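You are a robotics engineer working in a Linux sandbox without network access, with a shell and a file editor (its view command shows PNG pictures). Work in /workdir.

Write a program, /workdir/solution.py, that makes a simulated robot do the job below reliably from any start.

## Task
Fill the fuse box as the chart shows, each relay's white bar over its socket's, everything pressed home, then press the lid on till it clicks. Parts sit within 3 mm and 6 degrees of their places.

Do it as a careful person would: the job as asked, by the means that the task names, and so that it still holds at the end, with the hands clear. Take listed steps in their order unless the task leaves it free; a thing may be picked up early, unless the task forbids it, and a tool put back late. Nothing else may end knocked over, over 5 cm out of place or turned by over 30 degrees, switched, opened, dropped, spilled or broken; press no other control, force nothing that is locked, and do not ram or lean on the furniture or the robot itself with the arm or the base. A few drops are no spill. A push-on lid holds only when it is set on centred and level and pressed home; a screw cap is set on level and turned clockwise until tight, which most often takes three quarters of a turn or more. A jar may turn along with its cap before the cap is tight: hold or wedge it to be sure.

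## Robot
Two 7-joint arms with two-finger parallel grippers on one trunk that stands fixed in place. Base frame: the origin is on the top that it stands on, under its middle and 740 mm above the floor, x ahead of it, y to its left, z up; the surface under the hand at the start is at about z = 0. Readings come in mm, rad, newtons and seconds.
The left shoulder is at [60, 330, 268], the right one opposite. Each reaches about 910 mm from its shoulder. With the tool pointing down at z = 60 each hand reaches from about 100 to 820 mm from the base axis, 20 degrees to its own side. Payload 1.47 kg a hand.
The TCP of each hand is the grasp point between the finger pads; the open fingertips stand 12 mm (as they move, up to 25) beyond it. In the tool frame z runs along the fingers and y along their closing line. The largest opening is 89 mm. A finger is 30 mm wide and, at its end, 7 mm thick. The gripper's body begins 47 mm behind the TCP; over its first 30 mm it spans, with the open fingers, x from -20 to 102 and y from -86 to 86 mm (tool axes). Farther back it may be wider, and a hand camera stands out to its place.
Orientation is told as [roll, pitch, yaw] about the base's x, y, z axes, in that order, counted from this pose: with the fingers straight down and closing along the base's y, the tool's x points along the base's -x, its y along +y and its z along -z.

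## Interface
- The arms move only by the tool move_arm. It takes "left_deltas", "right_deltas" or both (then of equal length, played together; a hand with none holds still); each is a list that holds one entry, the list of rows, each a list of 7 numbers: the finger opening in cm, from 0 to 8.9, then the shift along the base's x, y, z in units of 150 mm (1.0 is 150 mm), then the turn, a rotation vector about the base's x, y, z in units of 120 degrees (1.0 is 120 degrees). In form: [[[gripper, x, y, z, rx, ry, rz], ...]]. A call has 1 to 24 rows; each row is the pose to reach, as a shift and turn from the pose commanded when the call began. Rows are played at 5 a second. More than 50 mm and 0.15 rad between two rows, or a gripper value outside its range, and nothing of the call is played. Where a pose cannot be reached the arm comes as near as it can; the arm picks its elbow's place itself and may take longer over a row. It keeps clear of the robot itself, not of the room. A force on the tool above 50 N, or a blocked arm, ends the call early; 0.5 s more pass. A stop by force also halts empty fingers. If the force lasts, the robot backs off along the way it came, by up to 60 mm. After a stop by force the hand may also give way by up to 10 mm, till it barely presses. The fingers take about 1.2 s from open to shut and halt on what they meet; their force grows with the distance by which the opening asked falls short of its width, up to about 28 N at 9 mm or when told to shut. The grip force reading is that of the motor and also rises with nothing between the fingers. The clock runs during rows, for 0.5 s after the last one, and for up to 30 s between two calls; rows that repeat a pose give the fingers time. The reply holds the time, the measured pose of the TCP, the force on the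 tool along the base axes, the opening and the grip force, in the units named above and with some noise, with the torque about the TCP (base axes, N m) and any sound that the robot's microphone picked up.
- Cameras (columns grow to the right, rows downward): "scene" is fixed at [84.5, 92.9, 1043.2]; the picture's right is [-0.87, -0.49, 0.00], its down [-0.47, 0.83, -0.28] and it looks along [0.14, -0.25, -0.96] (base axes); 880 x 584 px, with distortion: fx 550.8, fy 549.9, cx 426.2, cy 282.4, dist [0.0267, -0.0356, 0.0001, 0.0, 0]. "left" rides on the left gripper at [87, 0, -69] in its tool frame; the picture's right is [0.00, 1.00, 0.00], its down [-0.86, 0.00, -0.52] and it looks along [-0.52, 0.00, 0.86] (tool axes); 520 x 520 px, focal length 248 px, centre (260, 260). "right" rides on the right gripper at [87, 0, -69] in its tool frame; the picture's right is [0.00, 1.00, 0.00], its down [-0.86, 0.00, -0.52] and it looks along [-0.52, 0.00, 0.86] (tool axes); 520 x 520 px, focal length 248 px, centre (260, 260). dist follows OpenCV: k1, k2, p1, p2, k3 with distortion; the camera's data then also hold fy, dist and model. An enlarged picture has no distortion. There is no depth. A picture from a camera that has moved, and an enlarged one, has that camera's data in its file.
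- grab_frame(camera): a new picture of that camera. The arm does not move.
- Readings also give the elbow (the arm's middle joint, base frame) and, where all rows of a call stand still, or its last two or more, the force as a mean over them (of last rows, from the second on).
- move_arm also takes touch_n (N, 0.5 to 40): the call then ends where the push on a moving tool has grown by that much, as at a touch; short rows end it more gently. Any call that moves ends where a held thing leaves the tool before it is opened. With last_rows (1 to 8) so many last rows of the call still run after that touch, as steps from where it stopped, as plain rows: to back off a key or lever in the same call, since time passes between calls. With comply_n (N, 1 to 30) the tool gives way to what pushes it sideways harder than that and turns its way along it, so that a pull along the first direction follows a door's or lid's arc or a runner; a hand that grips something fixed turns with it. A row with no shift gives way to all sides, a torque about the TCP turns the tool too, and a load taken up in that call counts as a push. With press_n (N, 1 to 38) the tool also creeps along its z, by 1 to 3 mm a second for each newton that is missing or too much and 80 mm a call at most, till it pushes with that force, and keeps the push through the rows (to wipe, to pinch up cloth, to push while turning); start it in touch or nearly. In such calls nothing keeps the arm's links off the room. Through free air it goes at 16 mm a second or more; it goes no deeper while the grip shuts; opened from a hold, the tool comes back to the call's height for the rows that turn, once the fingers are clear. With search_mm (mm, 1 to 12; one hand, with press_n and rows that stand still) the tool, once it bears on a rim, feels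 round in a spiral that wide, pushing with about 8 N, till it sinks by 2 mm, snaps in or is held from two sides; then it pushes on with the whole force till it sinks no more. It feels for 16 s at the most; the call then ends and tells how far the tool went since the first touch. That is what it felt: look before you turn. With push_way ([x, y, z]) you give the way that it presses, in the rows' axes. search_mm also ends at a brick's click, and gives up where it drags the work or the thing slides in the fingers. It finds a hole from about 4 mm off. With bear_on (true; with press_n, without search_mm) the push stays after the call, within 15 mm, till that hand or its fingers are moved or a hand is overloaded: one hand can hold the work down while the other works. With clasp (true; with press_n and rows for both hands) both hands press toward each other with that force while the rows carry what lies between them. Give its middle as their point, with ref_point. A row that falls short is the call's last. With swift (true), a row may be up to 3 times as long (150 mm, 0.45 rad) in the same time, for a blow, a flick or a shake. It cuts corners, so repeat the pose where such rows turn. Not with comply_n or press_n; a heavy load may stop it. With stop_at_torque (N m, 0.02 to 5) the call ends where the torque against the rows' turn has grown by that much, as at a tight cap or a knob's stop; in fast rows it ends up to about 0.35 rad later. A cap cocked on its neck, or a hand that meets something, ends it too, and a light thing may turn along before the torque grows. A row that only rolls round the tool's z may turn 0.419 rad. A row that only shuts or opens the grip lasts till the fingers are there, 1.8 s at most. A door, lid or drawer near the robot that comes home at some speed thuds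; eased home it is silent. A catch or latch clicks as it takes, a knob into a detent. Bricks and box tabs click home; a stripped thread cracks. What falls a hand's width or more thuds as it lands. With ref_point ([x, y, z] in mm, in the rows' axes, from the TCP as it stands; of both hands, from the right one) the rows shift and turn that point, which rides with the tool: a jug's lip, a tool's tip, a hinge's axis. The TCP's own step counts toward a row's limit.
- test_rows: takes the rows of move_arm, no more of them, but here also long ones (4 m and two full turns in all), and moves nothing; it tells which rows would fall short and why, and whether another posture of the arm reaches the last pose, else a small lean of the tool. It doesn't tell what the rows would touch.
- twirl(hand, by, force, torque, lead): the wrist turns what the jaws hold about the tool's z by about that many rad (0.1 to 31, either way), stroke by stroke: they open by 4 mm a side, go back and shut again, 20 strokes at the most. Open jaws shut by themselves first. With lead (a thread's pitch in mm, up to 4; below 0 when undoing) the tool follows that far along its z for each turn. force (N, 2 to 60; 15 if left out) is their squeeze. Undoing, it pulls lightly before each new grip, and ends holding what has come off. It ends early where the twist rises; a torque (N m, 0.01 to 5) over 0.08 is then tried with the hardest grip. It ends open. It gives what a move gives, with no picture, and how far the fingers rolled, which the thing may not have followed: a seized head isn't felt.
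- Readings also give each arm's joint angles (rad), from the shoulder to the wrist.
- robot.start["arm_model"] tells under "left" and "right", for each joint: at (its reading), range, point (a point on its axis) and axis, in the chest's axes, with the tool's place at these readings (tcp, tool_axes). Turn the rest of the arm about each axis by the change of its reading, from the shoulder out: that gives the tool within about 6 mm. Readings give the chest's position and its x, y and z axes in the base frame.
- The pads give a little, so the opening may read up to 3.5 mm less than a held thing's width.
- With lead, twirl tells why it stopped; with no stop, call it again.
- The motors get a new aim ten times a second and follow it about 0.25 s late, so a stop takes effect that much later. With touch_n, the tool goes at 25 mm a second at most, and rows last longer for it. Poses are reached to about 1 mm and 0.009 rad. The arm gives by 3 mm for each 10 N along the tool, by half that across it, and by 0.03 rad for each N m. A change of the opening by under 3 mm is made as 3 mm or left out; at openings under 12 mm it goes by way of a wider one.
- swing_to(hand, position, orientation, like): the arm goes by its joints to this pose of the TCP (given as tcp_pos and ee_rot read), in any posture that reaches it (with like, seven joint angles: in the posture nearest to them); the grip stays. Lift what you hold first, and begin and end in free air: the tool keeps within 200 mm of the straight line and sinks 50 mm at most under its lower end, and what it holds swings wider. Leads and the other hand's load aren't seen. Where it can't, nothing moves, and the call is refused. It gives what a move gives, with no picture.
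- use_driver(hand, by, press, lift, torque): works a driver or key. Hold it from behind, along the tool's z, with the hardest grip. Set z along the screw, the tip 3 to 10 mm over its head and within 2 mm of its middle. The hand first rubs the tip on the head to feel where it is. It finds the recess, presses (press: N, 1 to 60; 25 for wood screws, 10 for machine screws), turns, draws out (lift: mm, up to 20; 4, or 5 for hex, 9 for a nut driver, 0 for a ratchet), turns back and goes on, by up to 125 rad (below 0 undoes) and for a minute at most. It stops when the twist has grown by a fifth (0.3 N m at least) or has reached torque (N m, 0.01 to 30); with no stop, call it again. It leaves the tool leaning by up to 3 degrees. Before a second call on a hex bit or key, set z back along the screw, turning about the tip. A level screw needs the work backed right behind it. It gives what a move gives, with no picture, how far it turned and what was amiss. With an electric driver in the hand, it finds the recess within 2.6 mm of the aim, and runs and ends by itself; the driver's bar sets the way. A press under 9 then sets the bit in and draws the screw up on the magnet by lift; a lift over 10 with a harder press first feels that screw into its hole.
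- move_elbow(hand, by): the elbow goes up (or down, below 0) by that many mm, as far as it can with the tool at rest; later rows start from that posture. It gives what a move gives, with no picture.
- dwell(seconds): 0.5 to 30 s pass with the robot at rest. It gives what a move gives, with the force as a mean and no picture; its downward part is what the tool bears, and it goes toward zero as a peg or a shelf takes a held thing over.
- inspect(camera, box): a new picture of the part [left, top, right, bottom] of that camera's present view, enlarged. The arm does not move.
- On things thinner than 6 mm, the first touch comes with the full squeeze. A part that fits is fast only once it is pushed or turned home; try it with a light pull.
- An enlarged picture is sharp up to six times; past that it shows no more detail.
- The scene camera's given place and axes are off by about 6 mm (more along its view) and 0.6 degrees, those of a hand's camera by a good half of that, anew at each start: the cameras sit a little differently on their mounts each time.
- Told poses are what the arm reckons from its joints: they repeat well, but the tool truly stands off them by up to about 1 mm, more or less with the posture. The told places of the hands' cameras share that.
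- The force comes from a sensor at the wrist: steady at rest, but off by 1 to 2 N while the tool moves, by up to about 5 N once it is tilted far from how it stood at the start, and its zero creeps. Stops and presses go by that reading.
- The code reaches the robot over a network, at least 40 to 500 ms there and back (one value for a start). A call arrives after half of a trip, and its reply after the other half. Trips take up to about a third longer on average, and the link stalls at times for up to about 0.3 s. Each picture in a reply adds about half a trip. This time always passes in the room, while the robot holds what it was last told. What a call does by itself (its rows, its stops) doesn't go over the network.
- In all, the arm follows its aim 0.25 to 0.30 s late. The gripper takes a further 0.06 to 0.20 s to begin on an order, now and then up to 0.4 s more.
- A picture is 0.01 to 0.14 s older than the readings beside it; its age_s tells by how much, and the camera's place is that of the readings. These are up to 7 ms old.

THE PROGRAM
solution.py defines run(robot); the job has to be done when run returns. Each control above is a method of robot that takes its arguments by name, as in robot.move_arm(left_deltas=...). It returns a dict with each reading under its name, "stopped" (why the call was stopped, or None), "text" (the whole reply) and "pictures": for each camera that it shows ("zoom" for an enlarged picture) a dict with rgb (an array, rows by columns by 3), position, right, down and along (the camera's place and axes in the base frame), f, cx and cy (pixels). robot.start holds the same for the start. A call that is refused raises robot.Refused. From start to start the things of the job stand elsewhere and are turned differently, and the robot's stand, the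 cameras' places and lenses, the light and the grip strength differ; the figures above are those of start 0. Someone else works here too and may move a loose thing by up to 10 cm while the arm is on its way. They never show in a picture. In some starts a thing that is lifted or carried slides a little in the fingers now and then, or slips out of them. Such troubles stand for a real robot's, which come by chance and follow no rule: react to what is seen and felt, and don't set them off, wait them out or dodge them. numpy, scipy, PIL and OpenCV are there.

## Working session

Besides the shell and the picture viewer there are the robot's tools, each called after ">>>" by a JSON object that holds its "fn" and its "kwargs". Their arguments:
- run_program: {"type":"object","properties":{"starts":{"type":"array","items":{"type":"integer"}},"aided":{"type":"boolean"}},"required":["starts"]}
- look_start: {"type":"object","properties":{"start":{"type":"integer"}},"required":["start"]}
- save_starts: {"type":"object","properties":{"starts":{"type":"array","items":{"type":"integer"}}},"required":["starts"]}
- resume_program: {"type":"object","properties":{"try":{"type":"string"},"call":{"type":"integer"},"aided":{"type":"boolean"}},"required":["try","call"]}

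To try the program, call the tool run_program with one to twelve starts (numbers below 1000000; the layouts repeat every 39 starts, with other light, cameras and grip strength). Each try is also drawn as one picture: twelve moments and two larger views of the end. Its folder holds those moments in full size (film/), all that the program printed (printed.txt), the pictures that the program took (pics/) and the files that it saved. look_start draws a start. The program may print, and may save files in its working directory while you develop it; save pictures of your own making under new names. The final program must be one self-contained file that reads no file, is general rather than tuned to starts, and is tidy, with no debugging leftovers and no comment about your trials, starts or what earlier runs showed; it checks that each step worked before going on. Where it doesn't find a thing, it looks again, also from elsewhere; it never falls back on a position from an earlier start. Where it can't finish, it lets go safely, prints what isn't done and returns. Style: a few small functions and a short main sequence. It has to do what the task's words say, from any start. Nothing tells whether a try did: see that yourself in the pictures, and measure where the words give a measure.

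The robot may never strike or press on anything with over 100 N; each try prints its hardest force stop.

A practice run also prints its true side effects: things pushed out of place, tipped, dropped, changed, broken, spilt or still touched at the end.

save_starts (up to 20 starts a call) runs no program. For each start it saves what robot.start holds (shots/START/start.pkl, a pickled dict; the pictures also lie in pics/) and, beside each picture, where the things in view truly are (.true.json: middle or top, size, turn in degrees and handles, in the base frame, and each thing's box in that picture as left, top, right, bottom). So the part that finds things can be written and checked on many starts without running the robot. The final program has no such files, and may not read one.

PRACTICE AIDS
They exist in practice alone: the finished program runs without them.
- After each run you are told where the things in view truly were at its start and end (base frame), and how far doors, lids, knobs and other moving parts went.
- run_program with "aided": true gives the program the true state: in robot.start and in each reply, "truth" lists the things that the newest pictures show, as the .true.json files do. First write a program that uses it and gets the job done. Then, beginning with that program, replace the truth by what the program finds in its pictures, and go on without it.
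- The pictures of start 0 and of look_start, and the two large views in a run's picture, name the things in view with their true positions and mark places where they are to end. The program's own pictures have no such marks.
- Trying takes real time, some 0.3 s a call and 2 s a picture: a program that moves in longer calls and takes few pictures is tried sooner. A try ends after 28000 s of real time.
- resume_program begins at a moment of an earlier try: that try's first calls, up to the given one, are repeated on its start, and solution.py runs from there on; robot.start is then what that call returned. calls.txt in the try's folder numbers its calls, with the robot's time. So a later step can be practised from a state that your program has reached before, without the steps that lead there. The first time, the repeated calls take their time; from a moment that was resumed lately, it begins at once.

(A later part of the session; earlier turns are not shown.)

```bash
cd /workdir && cat src/d_bench.py
```

```text
# -------------------------------------------------------------- the bench

class Bench:
    """The robot's hands, and what they know of the things before them."""

    def __init__(self, robot):
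        self.robot, self.reading = robot, robot.start
        self.focal = robot.start["pictures"]["left"]["f"]
        self.hands = left, right = [Hand(self, name) for name in ("left", "right")]
        left.other, right.other = right, left
        shoulders = [hand.arm.pivots[0] for hand in self.hands]
        self.feet, self.seen_feet = robot_feet(shoulders, 30, 0), robot_feet(shoulders, 0, 3)
        self.box = self.holder = self.lid = self.chart = None
        self.empty, self.seated, self.loose = [], [], []
        self.failures, self.mirages, self.last_place, self.clicked = [], [], None, False

    def ask(self, control, **arguments):
        try:
            return getattr(self.robot, control)(**arguments)
        except self.robot.Refused as refusal:
            raise NoWay(f"{control} was refused: {refusal}") from None

    def call(self, control, **arguments):
        """Move, and check that nothing stopped the arm unasked and that the hands still hold what they held."""
        self.reading = self.ask(control, **arguments)
        self.clicked |= any(sound in self.reading["text"].partition("heard")[2] for sound in ("snap", "click"))
        for hand in self.hands:
            if hand.held and hand.opening < hand.asked + 1.5:
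                lost, self.last_place, hand.held = hand.held, hand.tool[:3, 3], None
                raise Setback(f"{title(lost)} slipped from the {hand.name} hand")
        if self.reading["stopped"] and not {"touch_n", "press_n"} & set(arguments):
            raise Setback(self.reading["stopped"])

    def large_things(self):
        return [thing for thing in (self.feet, self.box, self.holder, self.lid, self.chart or UNSEEN) if thing]

    def supports(self):
        return [self.box, self.holder, Thing(BOX_FITTINGS, self.box.frame), *self.seated]

    def obstacles(self, but=None):
        return [*self.supports(), Thing(WIRES, self.box.frame), self.feet, self.lid, self.chart,
                *(part for part in self.loose if part is not but)]

    def labels(self, view):
        fittings = [Thing(shape, self.box.frame) for shape in (BOX_FITTINGS, WIRES)]
        return tints(view, self.holder, [self.box, *fittings, self.lid, self.chart, *self.seated])

    @contextlib.contextmanager
    def trying(self, kind, tool):
        """Note a try as failed unless it runs to its end."""
        self.failures.append((kind, tool))
        yield
        self.failures.pop()

    def doubts(self, kind, tool):
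        """A cost for each try of this kind that has failed here, more if it was just like this one."""
        steps = [offset(tool, failed) for was, failed in self.failures if was == kind]
        return sum(5 * (np.linalg.norm(step[:3]) < 40) + 10 * (np.linalg.norm(step * [1, 1, 1, 40, 40, 40]) < 12) for step in steps)

    def crowding(self, spots, but=None):
        """A cost for each spot of the bench as a place to pick a part up from."""
        cost = np.linalg.norm(spots[..., :2] - (400, 0), axis=-1) / 60 + np.maximum(60 - spots[..., 0], 0) / 3
        for height, wanted in ((8, 50), (60, 75), (130, 120)):
            points = spots * (1, 1, 0) + height * Z
            cost += np.maximum(wanted - np.min([thing.distance(points, wanted) for thing in self.obstacles(but)], 0), 0) / 6
        return cost

    def distrust(self, part):
        """Forget a part, and pass over its place in the next survey."""
        self.loose = [other for other in self.loose if other is not part]
        self.mirages.append((part.colour, middle(part)))

    def missing(self):
        """How many parts of each shape and colour the empty sockets need beyond the known ones."""
        return Counter((s.shape, s.colour) for s in self.empty) - Counter((p.shape, p.colour) for p in self.loose)


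def glance(hands, point, distance, headings, slant):
    """Bring the handiest camera to where it sees a point; returns its hand, or None."""
    tools = [sighting(np.array(point, float), distance, heading, slant) for heading in headings]
    options = [(cost, hand, tool) for hand in hands
               for cost, tool in zip(hand.postures([[tool] for tool in tools])[0], tools) if cost < np.inf]
    for _, hand, tool in sorted(options, key=lambda option: option[0])[:3]:
        try:
            hand.go(tool)
            return hand
        except Setback as setback:
            print("Trying another view:", setback)
    return None


def find_large_things(bench):
    """Look over the bench for the box, the parts holder and the lid."""
    views = []
    for x, y, heading in ((350, 260, 0), (300, 120, 30), (250, 400, -30)):
        for hand in sorted(bench.hands, key=lambda hand: hand.side * hand.tool[1, 3]):
            if glance([hand], (x, y * hand.side, 0), 480, [heading * hand.side], 15):
                views.append(hand.look())
                hand.grey = np.median(views[-1].rgb[views[-1].bench_mask()], 0) if hand.grey is None else hand.grey
        bench.box = bench.box or locate(BOX, views)
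        bench.holder = bench.holder or bench.box and locate(HOLDER, views, [bench.box])
        bench.lid = bench.lid or bench.holder and locate(LID, views, [bench.box, bench.holder])
        if bench.lid and all(hand.grey is not None for hand in bench.hands):
            return
    raise Setback("the box, the holder or the lid is not to be seen")


def tile_colour(view, tile):
    points = place(tile, grid(np.linspace(-28, 16, 8), np.linspace(-8, 8, 5), 0))
    return colour_at(view, tints(view), points) or (
        "white" if np.median(view.sample(view.rgb, points[None])) > view.hand.grey.mean() else "black")


def read_chart(bench):
    """Find the chart and note the colour that each socket is to take."""
    for shift in (0, 200, -200, 400, -400):
        hand = glance(bench.hands, (600, bench.box.frame[1, 3] / 2 + 50 + shift, 100), 500, [0], 50)
        view = hand and hand.look()
        chart = view and locate(CHART, [view], [bench.box])
        if chart and view.shows(place(chart.frame, np.vstack([RELAY_TILES, FUSE_TILES]))).all():
            view = hand.look(chart.frame[:3, 3], 460)
            fit(chart, [view], (4, 3, 2), FREE)
            slots = [Thing(shape, pose(socket) @ turn(Z, yaw), tile_colour(view, chart.frame @ pose(tile)))
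                     for shape, sockets, tiles, yaw in ((RELAY, RELAY_SOCKETS, RELAY_TILES, 0), (FUSE, FUSE_SOCKETS, FUSE_TILES, 90))
                     for socket, tile in zip(sockets, tiles)]
            bench.chart = chart
            return slots
    raise Setback("the chart is not to be seen")


def calibrate_hand(bench, hand):
    """Learn how a hand's camera sits, and with that the box's exact place."""
    centre, views = place(bench.box.frame, 35 * Z), []
    for heading in (90, -90, 0, 45, -45, 180):
        if len(views) < 3 and glance([hand], centre, 240, [heading], 31):
            views.append(hand.look(centre, 230))
    bench.box.frame = calibrate(hand, bench.box, views)
    return hand.look()


def get_bearings(bench):
    for hand in bench.hands:
        hand.glide((eased(hand.tool, 100), 35))
    find_large_things(bench)
    slots = read_chart(bench)
    views = [calibrate_hand(bench, hand) for hand in bench.hands]
    fit(bench.holder, views, (8, 5, 3, 2), others=[bench.box])
    bench.empty = [Thing(slot.shape, bench.box.frame @ slot.frame, slot.colour) for slot in slots]


# ------------------------------------------------------------- the survey

def examine(bench, hand, spot, colour, shapes, strict=False):
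    """Look closely at a spot; returns the part that lies there, or None."""
    view = hand.look(spot, 100)
    if view is None:
        return None
    labels = bench.labels(view)
    spots = [(found, surface(view, pixel, bench.supports())) for found, pixel in blotches(view, labels)]
    spots = [(np.linalg.norm(at - spot) + 40 * (found != colour), found, at) for found, at in spots
             if np.linalg.norm(at - spot) < 30 and (found == colour or colour == "white" and found in HUES)]
    _, colour, spot = min(spots, key=lambda entry: entry[0], default=(0, colour, spot))
    part = recognise(view, labels, colour, shapes, spot, bench.supports(), [bench.lid, bench.chart])
    if part.merit < 35 + 40 * strict or part.clarity < 0.52 + 0.1 * strict:
        return None
    part.colour = colour_at(view, labels, view.faces(part, bench.supports())[0]) or colour
    return part


def spot_parts(bench, hand, strict):
    """Add the missing parts that a hand's camera sees to the loose ones."""
    view, tried = hand.look(), []
    for colour, pixel in blotches(view, bench.labels(view)):
        shapes = [shape for shape, wanted in bench.missing() if wanted == colour or colour == "white" and shape is FUSE]
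        spot = surface(view, pixel, bench.supports())
        ray = spot + np.outer(np.arange(-20, 50, 2), unit(view.eye[:3, 3] - spot))
        known = [part for part in bench.loose + bench.seated if part.distance(ray).min() < 4]
        if (not shapes or len(tried) > 20 or any(part.colour == colour or colour not in HUES for part in known)
                or not -45 < spot[0] < 620 or np.linalg.norm(spot - view.ahead) > 420
                or any(np.linalg.norm(spot - other) < 20 and colour == was for was, other in tried + bench.mirages)):
            continue
        tried.append((colour, spot))
        shapes += [slot.shape for slot in bench.empty if slot.colour == colour]
        part = examine(bench, hand, spot, colour, set(shapes), strict)
        if part:
            bench.loose = [other for other in bench.loose if np.linalg.norm(middle(other) - middle(part)) > 12] + [part]


def survey(bench):
    """Look from one place after another till no part is missing."""
    y = bench.holder.frame[1, 3] - 30
    vantages = [((330, y - 200, 0), 460, [0], 15), ((330, y + 200, 0), 460, [0], 15),
                ((130, y, 0), 380, [90, -90, 180], 25), ((300, y - 100, 0), 360, [90, 135], 15),
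                ((300, y + 100, 0), 360, [-90, -135], 15), ((200, y + 300, 0), 400, [90, 45], 30),
                ((200, y - 300, 0), 400, [-90, -45], 30), ((430, y, 0), 400, [0, 45, -45], 20),
                ((100, y + 150, 0), 330, [180, 135, -135], 30), ((100, y - 150, 0), 330, [180, 135, -135], 30)]
    if bench.last_place is not None:
        vantages = [(bench.last_place * (1, 1, 0), 340, range(0, 360, 45), 15)] + vantages
    for count, vantage in enumerate(vantages):
        hand = bench.missing() and glance(bench.hands, *vantage)
        if hand:
            spot_parts(bench, hand, strict=count < 5)
    if bench.missing():
        bench.mirages = []
```

```bash
cd /workdir && cat src/f_acts.py
```

```text
# ----------------------------------------------------------- moving parts

def bar_turn(view, relay):
    """The quarter turn after which a relay's white bar lies where the picture shows it."""
    turns = [turn(Z, yaw) for yaw in (0, 90, 180, 270)]
    points = place(relay.frame @ np.array(turns), grid([9.6, 10.2, 10.8], np.linspace(-7, 7, 8), 25.6))
    return turns[np.argmax(np.median(view.sample(view.rgb, points).min(2), 1))]


def look_again(bench, plan):
    """From just above a grasp, find its part anew."""
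    old = plan.part
    part = examine(bench, plan.hand, middle(old), old.colour, [old.shape])
    if part is None:
        bench.distrust(old)
        raise Setback(f"{title(old)} is no longer where it was seen")
    bench.loose[bench.loose.index(old)] = part
    return part


def approach(bench, parts):
    """Bring a hand over one of the parts; returns a plan that a close look bears out."""
    plan = best_plan(bench, parts)
    for loyalty in (5, 10, 20):
        hand, (high, near, _) = plan.hand, way_down(plan.tool)
        bench.last_place = middle(plan.part)
        with bench.trying(plan.kind, plan.tool):
            hand.go(*whole_way(plan))
            hand.asked = plan.opening
            hand.glide((near, 25))
            part = look_again(bench, plan)
        old, plan = plan, best_plan(bench, [part], plan, loyalty)
        if plan.hand is hand and is_near(old.tool, plan.tool):
            return plan
        hand.glide((high, 30))
    raise Setback(f"{title(plan.part)} looks different each time")


def reach(plan, short=0):
    """Set the fingers and go down to a part, or to so many mm short of it."""
    hand = plan.hand
    hand.asked = plan.opening
    hand.glide((backed(plan.tool, 45), 20))
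    if not hand.can_glide(*plan.path):
        raise Setback(f"the {hand.name} arm can't get down to {title(plan.part)}")
    hand.glide((raised(plan.tool, short), 6), touch_n=6)


def drag(bench, plan):
    """Slide a fuse under the fingertips: slowly, so that it neither chatters nor is left behind."""
    hand, slide = plan.hand, plan.path[-1] @ inv(plan.tool)
    reach(plan, 5)
    hand.glide((raised(plan.tool, -3), 1.2), touch_n=3)
    if not hand.is_at(plan.tool, 6):
        raise Setback(f"the fingertips did not get to {title(plan.part)}")
    hand.press(5)
    hand.glide((slide @ hand.tool, 1.5), press_n=5, push_way=[0, 0, -1], touch_n=15)
    plan.part.frame = pose(offset(plan.tool, hand.tool)[:3] * (1, 1, 0)) @ plan.part.frame
    high, near, _ = way_down(hand.tool)
    hand.glide((near, 15))
    look_again(bench, plan)
    hand.glide((high, 30))


def lift(hand):
    """Lift the held part. If it sticks in the holder, draw it out with a slow and steady pull."""
    start = hand.tool
    hand.glide((backed(start, 20), 10), touch_n=10)
    for _ in range(40):
        if np.linalg.norm(offset(start, hand.tool)[:3]) > 16:
            return hand.glide((backed(hand.tool, 45), 15), (way_down(start)[0], 30))
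        hand.press(-26)
    stuck = hand.held
    hand.let_go(42)
    raise Setback(f"{title(stuck)} is stuck")


def pick(bench, plan):
    hand, part, width = plan.hand, plan.part, 0
    reach(plan)
    if hand.is_at(plan.tool, 4.5 if plan.kind == "shift" else 2.5):
        width = hand.pinch(plan.width) if plan.width > 33 else hand.grip(0)
    bench.loose.remove(part)
    if not (min(24, plan.width - 2) < width < plan.width + 2 if plan.kind == "shift" else abs(width - plan.width) < 2.5):
        hand.grip(plan.opening)
        if part.merit < 100:
            bench.distrust(part)
        raise Setback(f"the fingers got no proper hold of {title(part)}")
    hand.take(part, hand.tool)
    lift(hand)


def free_place(bench, hand, opening):
    """The tool pose that lays the held part on a free spot of the bench."""
    spots, tools = grid(np.arange(120, 480, 20), np.arange(-300, 301, 20), 10), []
    for spot, yaw in itertools.product(spots[np.argsort(bench.crowding(spots))[:9:4]], range(0, 360, 45)):
        tool = turn(Z, yaw) @ hand.level
        points = place(tool @ hand.held.frame, hand.held.shape.points)
        tools.append(off_bench(pose(np.r_[spot[:2] - points.mean(0)[:2], -points[:, 2].min()]) @ tool))
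    rooms = np.array([clearance(tool, (opening, opening), bench.obstacles()) for tool in tools])
    costs = hand.postures([way_down(tool) for tool in tools])[0] + [bench.doubts("lay", tool) for tool in tools]
    return tools[np.argmin(costs + 3 * np.maximum(8 - rooms, 0))]


def set_down(bench, hand):
    opening = min(89, round(hand.opening + 14))
    high, near, tool = way_down(free_place(bench, hand, opening))
    with bench.trying("lay", tool):
        hand.go(high, near, tool)
        hand.glide((backed(tool, 25), 25))
        hand.glide((raised(tool, -0.5), 6), touch_n=3)
    bench.loose.append(hand.load)
    hand.let_go(opening)
    hand.glide((near, 15), (high, 30))


def find_in_hand(hand, view):
    """Correct a held part's pose and colour by a picture; it may have slid or turned between the pads."""
    held, tool, centre, blank = hand.held, hand.tool, pose(hand.held.shape.centre), 0 * view.rgb[..., 0]
    ray = unit((tool @ held.frame)[:3, 3] - view.eye[:3, 3])
    frames = [moved(tool @ held.frame @ centre, np.r_[slide * ray, np.radians(angle) * tool[:3, 1]]) @ inv(centre)
              for angle in range(-25, 26, 5) for slide in (-6, -3, 0, 3, 6)]
    leads = [Thing(held.shape, tool @ held.frame)] + match(held.shape, frames, view, 9, cell=0.5)[:5]
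    leads = [judged(fit(lead, [view], (1.5, 1, 0.7, 0.5), FREE / 5), view, blank, (), 0.4) for lead in leads]
    part = blend(leads)
    if part.clarity < 0.45:
        raise Setback(f"{title(held)} does not show clearly in the {hand.name} hand")
    if held.shape is RELAY:
        part.frame = part.frame @ bar_turn(view, part)
    held.frame = inv(tool) @ part.frame
    held.colour = colour_at(view, tints(view), view.faces(part)[0]) or held.colour


def meeting(bench, giver):
    """Tool poses in which one hand offers its part and the other takes it by the head."""
    taker, held, options = giver.other, giver.held, []
    lean = np.degrees(np.arccos(np.clip(-held.frame[2, 2], -1, 1))) / 2
    for spot, heading, yaw, side in itertools.product(((380, 0, 180), (310, 0, 200)), (0, 25, -25), (90, -90), sides(held.shape)):
        offer = turn(Z, heading) @ turn(X, -giver.side * lean) @ turn(Z, yaw) @ DOWN
        offer = pose(spot - (offer @ held.frame)[:3, 3]) @ offer
        take = offer @ held.frame @ grasp(-Z, side, HEAD_GRIP * Z)
        if (take[1, 2] * giver.side > 0.3 and abs(take[:3, 1] @ offer[:3, 1]) > 0.7
                and np.linalg.norm((take @ CAMERA - offer @ CAMERA)[:3, 3]) > 110):
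            options.append((offer, take, abs(heading) / 15 + (380 - spot[0]) / 70))
    offers, takes, costs = zip(*options)
    costs = costs + giver.postures([[offer] for offer in offers])[0] + taker.postures(
        [[backed(take, 120), take] for take in takes])[0]
    return options[np.argmin(costs)][:2]


def nearest(tools, tool):
    return min(tools, key=lambda other: np.linalg.norm(offset(tool, other)[3:]))


def hand_over(bench, giver):
    """Pass a part to the other hand, which takes it by the head."""
    taker, (offer, take) = giver.other, meeting(bench, giver)
    giver.go(offer)
    taker.go(backed(take, 120), take, alone=True)
    taker.asked = 42
    taker.glide((backed(take, STAND_OFF), 25))
    find_in_hand(giver, taker.look(middle(giver.load), 75))
    for depth in np.arange(HEAD_GRIP - 2, 17, 0.5):
        take = nearest(head_grasps(giver.load, depth), take)
        if clearance(take, (29, 29), [Thing(gripper(29), giver.tool)]) > 2.4:
            break
    taker.glide((backed(take, 25), 20))
    taker.glide((take, 8), touch_n=8)
    if abs(taker.grip(0) - giver.opening) > 2.5:
        raise Setback(f"the {taker.name} hand did not get hold of {title(giver.held)}")
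    taker.take(giver.load, DOWN)
    giver.let_go(44)
    giver.glide((backed(giver.tool, 40), 15), (backed(giver.tool, 120), 30))
    return taker


def box_as_seen(bench, hand, point):
    """The correction that takes the box's known place to where a hand's camera sees it just now."""
    view = hand.look(point, 210)
    others = bench.seated + ([hand.load] if hand.held else [])
    box = fit(Thing(BOX, bench.box.frame), [view], (3, 2, 1.2, 0.8), np.array([3, 3, 2, 0.004, 0.004, 0.02]), others)
    return box.frame @ inv(bench.box.frame)


def line_up(bench, hand):
    """Bring the held part over a socket for it; returns the socket and the tool pose that seats the part."""
    for _ in range(2):
        options = seats(bench, hand.held)
        if not options:
            break
        slot, tool = options[np.argmin(hand.postures([way_down(tool) for _, tool in options])[0])]
        seat, (high, near, _) = tool @ hand.held.frame, way_down(tool)
        if np.linalg.norm(offset(hand.tool, near)[:2]) > 20 or hand.tool[2, 3] > near[2, 3] + 5:
            hand.go(high, near, tool)
        hand.glide((raised(tool, 45), 25))
        find_in_hand(hand, hand.look(place(hand.load.frame, 4 * Z), 60))
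        exact = box_as_seen(bench, hand, seat[:3, 3] + 20 * Z) @ seat @ inv(hand.held.frame)
        if (hand.held.colour == slot.colour and np.linalg.norm(offset(tool, exact)[3:]) < 0.45
                and clearance(exact, (37, 29), [bench.box, *bench.seated]) > 1):
            return slot, exact
        hand.glide((raised(high, 10), 30))
    raise Setback(f"{title(hand.held)} can't be lined up with a socket")


def push_in(bench, hand, tool):
    """Press the held thing onto its seat below, feeling for the way in if it lands on a rim."""
    bench.clicked = False
    hand.press(12)
    if hand.tool[2, 3] - tool[2, 3] > 7.5:
        hand.press(20, search_mm=4.5)
    if not bench.clicked and hand.tool[2, 3] - tool[2, 3] > 7.5:
        raise Setback(f"{title(hand.held)} did not go onto its seat")
    if not bench.clicked:
        hand.press(30 if hand.held.shape is LID else 23)


def press_home(bench, hand, slot):
    """Press on the part in a socket with shut fingers, and feel whether it is all the way in."""
    home = nearest(head_grasps(slot, slot.shape.high[:, 2].max()), hand.tool)
    hand.grip(0)
    for force in (28, 36):
        hand.glide((raised(home, 12), 15))
        hand.glide((raised(home, -4), 3), touch_n=5)
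        if hand.tool[2, 3] < home[2, 3] - 2.5:
            break
        hand.press(force)
        if bench.clicked or hand.tool[2, 3] < home[2, 3] + 1.2:
            return hand.glide((raised(home, 30), 15))
    raise Setback(f"{title(slot)} is not home in its socket")


def plug_in(bench, hand):
    """Set the held part into its socket and press it home."""
    slot, tool = line_up(bench, hand)
    hand.glide((raised(tool, 28), 10), (raised(tool, 14), 5))
    push_in(bench, hand, tool)
    bench.last_place = middle(slot)
    hand.let_go(round(hand.opening + 9))
    hand.glide((raised(tool, 45), 15))
    if not bench.clicked:
        press_home(bench, hand, slot)
    bench.empty.remove(slot)
    bench.seated.append(slot)
    hand.glide((way_down(tool)[0], 30))


def place_next(bench, shape):
    """Take one part of a shape a step nearer to its socket."""
    survey(bench)
    wanted = [slot.colour for slot in bench.empty if slot.shape is shape]
    parts = [part for part in bench.loose if part.shape is shape and part.colour in wanted]
    if not parts:
        raise Setback("a part is not to be found")
    plan = approach(bench, parts)
    with bench.trying(plan.kind, plan.tool):
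        (drag if plan.kind == "drag" else pick)(bench, plan)
    if plan.kind == "shift":
        set_down(bench, plan.hand)
    elif plan.kind != "drag":
        plug_in(bench, hand_over(bench, plan.hand) if plan.kind == "pass" else plan.hand)


# ---------------------------------------------------------------- the lid

def find_lid(bench):
    """Look for the lid where it was last, on the bench or else on top of something; then farther afield."""
    spot = bench.lid.frame[:3, 3] if bench.last_place is None else bench.last_place
    for distance, headings in ((340, range(0, 360, 45)), (480, [0, 45, -45]), (480, [90, -90])):
        hand = glance(bench.hands, (*spot[:2], 50), distance, headings, 20)
        views = [hand.look()] if hand else []
        lids = [lid for lid in (locate(LID, views), locate(LID, views, doubt=FREE)) if lid]
        hits = [edge_hits(lid, views, 2).mean() for lid in lids]
        if max(hits, default=0) > 0.55:
            bench.lid, bench.last_place = lids[int(hits[-1] > hits[0] + 0.1)], None
            return
    raise Setback("the lid is not to be seen")


def lid_way(start, end):
    """The tool's poses from one place of the lid to another, over the relays and well before the robot."""
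    up, over = (raised(tool, max(185 - tool[2, 3], 65)) for tool in (start, end))
    out, back = (pose((np.clip(tool[0, 3], 290, 310) - tool[0, 3]) * X) @ tool for tool in (up, over))
    return [up, start, up, out, moved(out, offset(out, back) / 2), back, over, end]


def plan_lid(bench):
    """The hand that is to take the lid, its grasp on the handle and the lid's seat on the box."""
    options = []
    for side, lean, yaw in itertools.product((X, -X), (0, 15, -15, 28, -28), (0, 180)):
        grip = pose((LID_TOP + 2 + 15 * np.sin(np.radians(abs(lean)))) * Z) @ turn(X, lean) @ grasp(-Z, side, 0 * Z)
        seat = bench.box.frame @ pose(LID_SEAT * Z) @ turn(Z, yaw)
        if np.linalg.norm(offset(bench.lid.frame, seat)[3:]) < 2.2:
            options.append((grip, seat, abs(lean) / 4 + bench.doubts("lid", bench.lid.frame @ grip)))
    ways = [lid_way(bench.lid.frame @ grip, seat @ grip) for grip, seat, _ in options]
    costs = np.array([hand.postures(ways)[0] for hand in bench.hands]) + [cost for _, _, cost in options]
    side, best = np.unravel_index(costs.argmin(), costs.shape)
    return bench.hands[side], *options[best][:2]


def take_lid(bench, hand, grip, seat):
    way = lid_way(bench.lid.frame @ grip, seat @ grip)
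    hand.go(*way)
    hand.asked = 40
    hand.glide((raised(way[1], 60), 25))
    views = [hand.look()]
    lid = fit(Thing(LID, bench.lid.frame), views, (12, 8, 5, 3, 2, 1.2), FREE)
    tool = lid.frame @ grip
    if edge_hits(lid, views, 2).mean() < 0.6 or not hand.can_glide(*lid_way(tool, seat @ grip)[1:]):
        raise Setback("the lid can't be taken where it was seen")
    hand.glide((raised(tool, 35), 20))
    hand.glide((tool, 8), touch_n=6)
    if not hand.is_at(tool, 3) or abs(hand.grip(0) - 16) > 3:
        raise Setback("the fingers missed the lid's handle")
    hand.take(lid, hand.tool)


def carry_lid(hand, tool):
    hand.glide(*((stop, 25) for stop in lid_way(hand.tool, tool)[2:-1]), (raised(tool, 58), 15))


def put_lid_back(hand):
    carry_lid(hand, hand.level)
    hand.glide((raised(hand.level, -3), 5), touch_n=4)
    hand.let_go(40)
    hand.glide((raised(hand.tool, 80), 20))


def close_lid(bench):
    """Take the lid by its handle, set it on the box and press till it clicks."""
    find_lid(bench)
    hand, grip, seat = plan_lid(bench)
    hand.go(raised(seat @ grip, 100))
    seat = box_as_seen(bench, hand, place(bench.box.frame, 40 * Z)) @ seat
    with bench.trying("lid", bench.lid.frame @ grip):
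        take_lid(bench, hand, grip, seat)
    carry_lid(hand, seat @ grip)
    hand.take(fit(hand.load, [hand.look()], (12, 8, 5, 3, 2, 1.2), FREE), hand.level)
    tool = seat @ inv(hand.held.frame)
    hand.glide((raised(tool, 56), 10), (raised(tool, 25), 10))
    hand.glide((raised(tool, 2), 3), touch_n=6)
    push_in(bench, hand, tool)
    if not bench.clicked:
        hand.press(38)
    if not bench.clicked:
        raise Setback("the lid did not click")
    bench.lid = Thing(LID, seat)
    hand.let_go(40)
    hand.glide((raised(tool, 80), 20))


# ----------------------------------------------------------- the whole job

def recover(bench):
    """Bring both hands up and empty, wherever a setback left them."""
    for hand in sorted(bench.hands, key=lambda hand: hand.held is not None):
        if hand.held and hand.held.shape is LID:
            put_lid_back(hand)
        if not hand.held and hand.opening > hand.asked + 2:
            hand.grip(hand.opening + 12)
        if hand.tool[2, 3] < TRAVEL_HEIGHT - 10 or hand.other.held:
            high, near, _ = way_down(hand.tool)
            hand.glide((near, 15), (high, 30))
        if hand.held:
            set_down(bench, hand)


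def persist(bench, step, *arguments, tries=9):
    """Run a step, anew after each setback; tells whether it worked."""
    for _ in range(tries):
        try:
            recover(bench)
            step(bench, *arguments)
            return True
        except (Setback, ValueError, IndexError) as setback:  # the last two: nothing usable in a picture or plan
            print("Setback:", setback)
    return False


def fill_sockets(bench, shape):
    for _ in range(25):
        if not any(slot.shape is shape for slot in bench.empty) or not persist(bench, place_next, shape):
            break


def unload(bench):
    """The last resort: lower whatever is still held till it touches, and let go of it."""
    for hand in bench.hands:
        with contextlib.suppress(Setback):
            if hand.held:
                hand.glide((raised(hand.tool, 20 - hand.tool[2, 3]), 5), touch_n=3)
                hand.let_go(hand.opening + 14)


def clear_hands(bench):
    for hand in bench.hands:
        hand.retire()


def run(robot):
    cv2.setNumThreads(1)
    bench = Bench(robot)
    left_over = ["everything"]
    if persist(bench, get_bearings):
        fill_sockets(bench, RELAY)
        fill_sockets(bench, FUSE)
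        left_over, bench.last_place = [title(slot) for slot in bench.empty], None
        if left_over or not persist(bench, close_lid):
            left_over.append("the lid")
    if not persist(bench, clear_hands):
        unload(bench)
        left_over += [] if persist(bench, clear_hands) else ["clearing the hands"]
    print("Not done: " + ", ".join(left_over) if left_over else "The box is filled and closed.")
```

```bash
cd /workdir && cat src/e_plan.py src/b_parts.py
```

```text
# -------------------------------------------------------- choosing a grasp

TIP = fingertip(29)
# Heights on a part's body: up to where the first hand's pads reach, and down to where the second's.
FOOT_GRIP, HEAD_GRIP = 8, 10.5
# How far the tool stands back to look at what it will grip, and how high it is when the arm swings.
STAND_OFF, TRAVEL_HEIGHT = 65, 160
# What can be done with a part, and the least that it costs: plug it in, pass it to the
# other hand for that, or first drag or lift it to a better place.
KINDS = {"plug": 0, "pass": 2, "drag": 9, "shift": 15}


def grasp(approach, closing, point):
    """The tool's pose with the middle of its fingertips at a point."""
    return backed(pose(point, np.array([np.cross(closing, approach), closing, approach]).T), TIP)


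def sides(shape):
    return [Y, -Y] if shape is FUSE else [Y, -Y, X, -X]


def head_grasps(part, depth=8):
    """Grasps from which a part can be plugged in."""
    return [part.frame @ grasp(-Z, side, depth * Z) for side in sides(part.shape)]


def foot_grasps(part):
    """Grasps that leave a part's head free for the other hand."""
    depth = min(part.shape.high[0, 0], 6)
    return [part.frame @ tool for side in sides(part.shape) for tool in [grasp(Z, side, FOOT_GRIP * Z)] + [
        grasp(way, side, depth * way + (FOOT_GRIP - 15) * Z) for way in (np.cross(side, Z), np.cross(Z, side))]]


def rough_grasps(part):
    """Grasps of any turn, lean and depth, good enough to take a part to a better place."""
    points, tools = place(part.frame, part.shape.points), []
    side = part.frame[:3, np.abs(part.frame[2, :2]).argmin()]
    for yaw, lean, slide, depth in itertools.product(
            np.degrees(np.arctan2(side[1], side[0])) + np.arange(0, 360, 15), (0, 15, -15, 30, -30),
            (0, 4, -4, 8, -8, 13, -13), (4, -0.5 if part.shape is FUSE else -4)):
        tool = pose(middle(part)) @ turn(Z, yaw) @ turn(Y, lean) @ DOWN @ pose((slide, 0, depth - TIP))
        across = points @ tool[:3, 1]
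        tools.append(pose(((across.max() + across.min()) / 2 - tool[:3, 3] @ tool[:3, 1]) * tool[:3, 1]) @ tool)
    return tools


def off_bench(tool, gap=0.7):
    """The tool, raised as far as it must be to keep its fingertips off the bench."""
    return raised(tool, max(0, gap - place(tool, grid([-15, 15], [-22, 22], TIP))[:, 2].min()))


def way_down(tool):
    """The poses by which the tool comes to a grasp."""
    near = backed(tool, STAND_OFF)
    return [raised(near, max(0, TRAVEL_HEIGHT - near[2, 3])), near, tool]


def whole_way(plan):
    return way_down(plan.tool) + plan.path[7::5] + way_down(plan.path[-1])[:len(plan.path) > 1]


def clearance(tool, openings, things):
    """The least room, up to 10, between the things and the gripper, on its way in and as it shuts."""
    points = np.vstack([place(backed(tool, back), gripper(openings[0]).points) for back in (0, 25)]
                       + [place(tool, gripper(openings[1]).points)])
    return min([thing.distance(points, 10).min() for thing in things] + [points[:, 2].min() + 5])


def new_plan(bench, part, kind, path, width, cost):
    """A plan to deal with a part: the tool's poses at the work, the width to grip and a cost for the risks."""
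    cost += bench.doubts(kind, path[0]) + 12 * (1 + path[0][2, 2])
    return SimpleNamespace(part=part, kind=kind, path=path, tool=path[0], width=width, cost=cost)


def grasp_plans(bench, part, kind):
    """Plans to grip a part. A grasp's bite is how far the pads reach past what they touch first."""
    for tool in {"plug": head_grasps, "pass": foot_grasps, "shift": rough_grasps}[kind](part):
        tool = off_bench(tool, -0.2 if kind == "shift" else 0.7)
        local = place(inv(tool) @ part.frame, np.vstack([part.shape.points, part.shape.skin]))
        depths, across = np.minimum(15 - np.abs(local[:, 0]), TIP - local[:, 2]), local[:, 1]
        width, covered = np.ptp(across), np.mean(depths[len(part.shape.points):] > 0)
        bite = min(depths[side * across > (side * across).max() - 1.2].max() for side in (1, -1))
        if tool[2, 2] < -0.55 and covered > 0.2 and bite > 1.5:
            cost = 1.5 * max(0, 5 - bite) + (8 * (1 - covered) + max(width - 28, 0) / 2.5) * (kind == "shift")
            yield new_plan(bench, part, kind, [tool], width, KINDS[kind] + cost)


def drag_plans(bench, part, kind):
    """Plans to slide a fuse over the bench into the open, under the tips of the shut fingers."""
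    points = place(part.frame, part.shape.points)[::3]
    if part.shape is not FUSE or points[:, 2].min() > 4:
        return
    slides = np.arange(0, 201, 8)[:, None, None] * [turn(Z, heading)[:3, 0] for heading in range(0, 360, 15)]
    room = np.min([thing.distance(points + slides[:, :, None], 5).min(2) for thing in bench.obstacles(part)], 0)
    free = np.logical_and.accumulate(room > np.minimum(room[0], 4) - 0.7, 0)
    costs = np.where(free, bench.crowding(middle(part) + slides, part) + np.linalg.norm(slides, axis=2) / 50, np.inf)
    for heading in np.argsort(costs.min(0))[:5:2]:
        cost, slide = costs[:, heading].min(), slides[costs[:, heading].argmin(), heading]
        if cost > costs[0, 0] - 1:
            break
        for yaw, (axis, lean) in itertools.product(range(0, 360, 30), [(X, 0), *itertools.product((X, Y), (18, -18, 33, -33))]):
            tool = turn(Z, yaw) @ turn(axis, lean) @ DOWN
            tips = place(tool, grid([-15, 15], [-6.3, 6.3], fingertip(0)))
            touch = tips[tips[:, 2] < tips[:, 2].min() + 0.1].mean(0)
            tool = pose(np.r_[middle(part)[:2], points[:, 2].max()] - touch) @ tool
            path = [pose(share * slide) @ tool for share in np.linspace(0, 1, 13) ** 1.5]
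            yield new_plan(bench, part, kind, path, 0, KINDS[kind] + cost / 3)


def add_room(bench, plan):
    """Choose how wide the fingers open, and add to the cost as far as they are hemmed in."""
    things, plays, risks = bench.obstacles(plan.part), (6.5, 4.5, 3) if plan.width else (0,), []
    for play in plays:
        opening = round(plan.width + 2 * play)
        room = min(clearance(tool, (opening, round(plan.width)), things) for tool in plan.path)
        risks.append((max(0, 4 - room) ** 2 + 0.35 * (plays[0] - play) ** 2 if room > -1.5 else np.inf, opening))
        if not -5 < room < 4:
            break
    plan.cost, plan.opening = plan.cost + min(risks)[0], min(risks)[1]


def seats(bench, held):
    """Each empty socket for a held part, with a tool pose that seats the part in it."""
    return [(slot, slot.frame @ turn(Z, yaw) @ inv(held.frame)) for slot in bench.empty
            for yaw in ((0, 180) if held.shape is FUSE else (0,)) if (slot.shape, slot.colour) == (held.shape, held.colour)]


def add_hand(bench, plan):
    """Choose the arm that reaches a grasp best, and the socket too if it is to plug the part in."""
    costs = [hand.postures([whole_way(plan)])[0][0] for hand in bench.hands]
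    if plan.kind == "plug":
        held = Thing(plan.part.shape, inv(plan.tool) @ plan.part.frame, plan.part.colour)
        ways = [way_down(tool) for _, tool in seats(bench, held)]
        costs = [cost + hand.postures(ways)[0].min() / 2 if ways else np.inf for cost, hand in zip(costs, bench.hands)]
    plan.cost, plan.hand = plan.cost + min(costs), bench.hands[np.argmin(costs)]


def is_near(tool, other):
    step = offset(tool, other)
    return np.linalg.norm(step[:3]) < 20 and np.linalg.norm(step[3:]) < 0.3


def best_plan(bench, parts, old=None, loyalty=0):
    """The least risky way to take up one of the parts; loyalty is the cost of straying from an old plan.
    Plans are worked out only as far as they stay in the lead."""
    best = SimpleNamespace(cost=np.inf)
    for kind, least in KINDS.items():
        if best.cost < least + 3:
            break
        plans = [plan for part in parts for plan in (drag_plans if kind == "drag" else grasp_plans)(bench, part, kind)]
        for plan in plans:
            plan.cost += loyalty * bool(old and not is_near(old.tool, plan.tool))
        for plan in sorted(plans, key=lambda plan: plan.cost):
            for refine in (add_room, add_hand):
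                if plan.cost >= best.cost - 1.5:
                    break
                refine(bench, plan)
            else:
                best = plan if plan.cost < best.cost else best
    if np.isinf(best.cost):
        raise Setback("there is no way to grip " + " or ".join(map(title, parts)))
    return best


def title(part):
    return {FUSE: f"the {part.colour} fuse", RELAY: f"the {part.colour} relay", LID: "the lid"}[part.shape]


# ---------------------------------------------------------- finding parts

# Per colour: its hue and the least saturation that counts as that colour.
HUES = {"red": (2, 0.26), "orange": (21, 0.26), "yellow": (44, 0.3), "green": (133, 0.08), "blue": (224, 0.18)}
COLOURS = [*HUES, "white", "black"]
# The ways a part may rest: how far it is tipped from upright, and how it may be rolled about its own axis.
STANCES = {FUSE: [(87, [0]), (0, [0])], RELAY: [(0, [0]), (180, [0]), (90, [0, 90, 180, 270])]}


def middle(part):
    return place(part.frame, part.shape.centre)


def tints(view, holder=None, others=()):
    """Per pixel the index of its colour; -1 where it shows bench or holder, -2 where it can't be told."""
    grey = view.hand.grey
    hue, saturation, value = cv2.split(cv2.cvtColor(np.float32(view.rgb / grey * grey.mean()), cv2.COLOR_RGB2HSV))
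    hues, least = np.array(list(HUES.values())).T
    nearest = np.abs((hue[..., None] - hues + 180) % 360 - 180).argmin(2)
    vivid = (saturation > least[nearest]) & (saturation * value > 14)
    clear = view.bench_mask(others)
    wood = clear & ~view.bench_mask([holder]) if holder else 0 * clear > 0
    bare = clear & ~wood & ~vivid
    level = np.uint8(np.where(bare, value, np.median(value[bare]) if bare.any() else 128).clip(0, 255)[::5, ::5])
    level = cv2.resize(cv2.medianBlur(level, 2 * int(min(11 / view.grain(view.ahead), 50)) + 3), value.shape)
    plain = np.select([~clear, value > 1.17 * level, value < 0.62 * level], [-2, len(HUES), len(HUES) + 1], -1)
    result = np.where(vivid, nearest, plain)
    if wood.any():
        wood = cv2.dilate(np.uint8(wood), np.ones((15, 15))) > 0
        result[wood & vivid & (np.abs(hue - np.median(hue[wood & vivid])) < 5.5)] = -1
    return result


def colour_at(view, labels, points):
    """The hue that a good share of the points show, or None."""
    x, y = np.int32(view.pixels(points).clip(0, len(labels) - 1)).T
    counts = [np.sum(labels[y, x] == k) for k in range(len(HUES))]
    return COLOURS[np.argmax(counts)] if max(counts) > 0.3 * len(points) else None


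def fill_map(labels, colour):
    """Above zero where a picture shows the colour, below where it shows something else."""
    wrong = -1 if colour in HUES else np.where((labels >= 0) & (labels < len(HUES)), -1, -0.4 * (labels > -2))
    return np.float32(np.where(labels == COLOURS.index(colour), 1, wrong))


def blotches(view, labels):
    """The colours and middle pixels of patches that may be parts, the fullest first."""
    found = []
    for k, colour in enumerate(COLOURS):
        share = cv2.GaussianBlur(np.float32(labels == k), (0, 0), 7 / view.grain(view.ahead))
        wide = cv2.blur(share, (int(90 / view.grain(view.ahead)),) * 2, borderType=cv2.BORDER_REPLICATE)
        share -= np.maximum(2 * wide - 0.4, 0)
        peaks = np.argwhere((share == cv2.dilate(share, np.ones((9, 9)))) & (share > (0.25 if colour in HUES else 0.4)))
        found += [(share[y, x], colour, np.array([x, y])) for y, x in peaks]
    return [entry[1:] for entry in sorted(found, key=lambda entry: -entry[0])]


def surface(view, pixel, supports):
    """The point just short of where a pixel's ray meets the bench or a support."""
    end = view.on_level(pixel[None], 0)[0]
    line = end + np.outer(np.arange(120, -1, -1), unit(view.eye[:3, 3] - end))
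    inside = np.min([support.distance(line) for support in supports], 0) < 0
    return line[max(np.argmax(np.r_[inside, True]) - 12, 0)]


def settle(part, view, supports):
    """Slide a part along the line of sight till it lies on the bench or a support."""
    ray = unit(middle(part) - view.eye[:3, 3])
    slides = -place(part.frame, part.shape.points)[:, 2].min() / ray[2] - np.arange(0, 70, 0.5)
    body = place(part.frame, part.shape.skin) + slides[:, None, None] * ray
    depths = np.min([support.distance(body).min(1) for support in supports], 0)
    part.frame = pose(slides[0 if depths[0] > -2 else np.argmax(depths > -0.2)] * ray) @ part.frame
    return part


def judged(part, view, fill, others, tolerance=0.7):
    """The part, with how much of the picture it explains and how clearly."""
    hits, (skin, areas) = edge_hits(part, [view], tolerance, others), view.faces(part, others)
    filled = view.sample(fill, skin[None])[0] @ areas if len(skin) else 0
    part.merit, part.clarity = (hits - 0.4).sum() + filled / 15, hits.sum() / (len(hits) + 20)
    return part


def best_of(parts):
    return max(parts, key=lambda part: part.merit)


def blend(parts):
    """The best of some guesses at one part, drawn toward those that are nearly as good."""
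    best = best_of(parts)
    steps = offset(best.frame, np.array([part.frame for part in parts]))
    best.frame = moved(best.frame, np.average(steps, 0, np.exp([(part.merit - best.merit) / 6 for part in parts])))
    return best


def lying(shape, view, spot, fill, supports, things):
    """The likeliest poses of a part that rests on one of its faces."""
    for tip, rolls in STANCES[shape]:
        frames = [pose(spot) @ turn(Z, yaw) @ turn(Y, tip) @ turn(Z, roll) @ pose(-shape.centre)
                  for roll in rolls for yaw in np.arange(0, 360, 7.5)]
        for part in match(shape, frames, view, 16, things, fill)[:4]:
            yield judged(fit(settle(part, view, supports), [view], (2.5, 1.5, 1), LEVEL, things), view, fill, things)


def leaning(shape, view, spot, fill, supports, things):
    """The likeliest poses of a part that leans any way."""
    chance = np.random.default_rng(0)
    frames = [pose(spot, axes) @ pose(-shape.centre) for axes in Rotation.random(1000, chance).as_matrix()]
    for reach, spread in ((12, 0.15), (4, 0.07)):
        leads = [settle(part, view, supports) for part in match(shape, frames, view, reach, things, fill)[:12]]
        frames = [moved(part.frame @ pose(shape.centre), np.r_[0, 0, 0, chance.normal(0, spread, 3)]) @ pose(-shape.centre)
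                  for part in leads for _ in range(20)]
    for part in match(shape, frames, view, 3, things, fill)[:5]:
        fit(part, [view], (2.5, 1.5, 1), LEANING, things)
        yield judged(fit(settle(part, view, supports), [view], (1, 1), LEANING / 20, things), view, fill, things)


def recognise(view, labels, colour, shapes, spot, supports, others=()):
    """The part of a colour that best explains the picture near a spot."""
    fill, things = fill_map(labels, colour), (*supports, *others)
    part = best_of(lead for shape in shapes for lead in lying(shape, view, spot, fill, supports, things))
    if part.merit > 15 and part.clarity < 0.72:
        other = best_of(lead for shape in shapes for lead in leaning(shape, view, middle(part), fill, supports, things))
        part = other if other.merit > 1.1 * part.merit else part
    part.colour = colour
    return part
```

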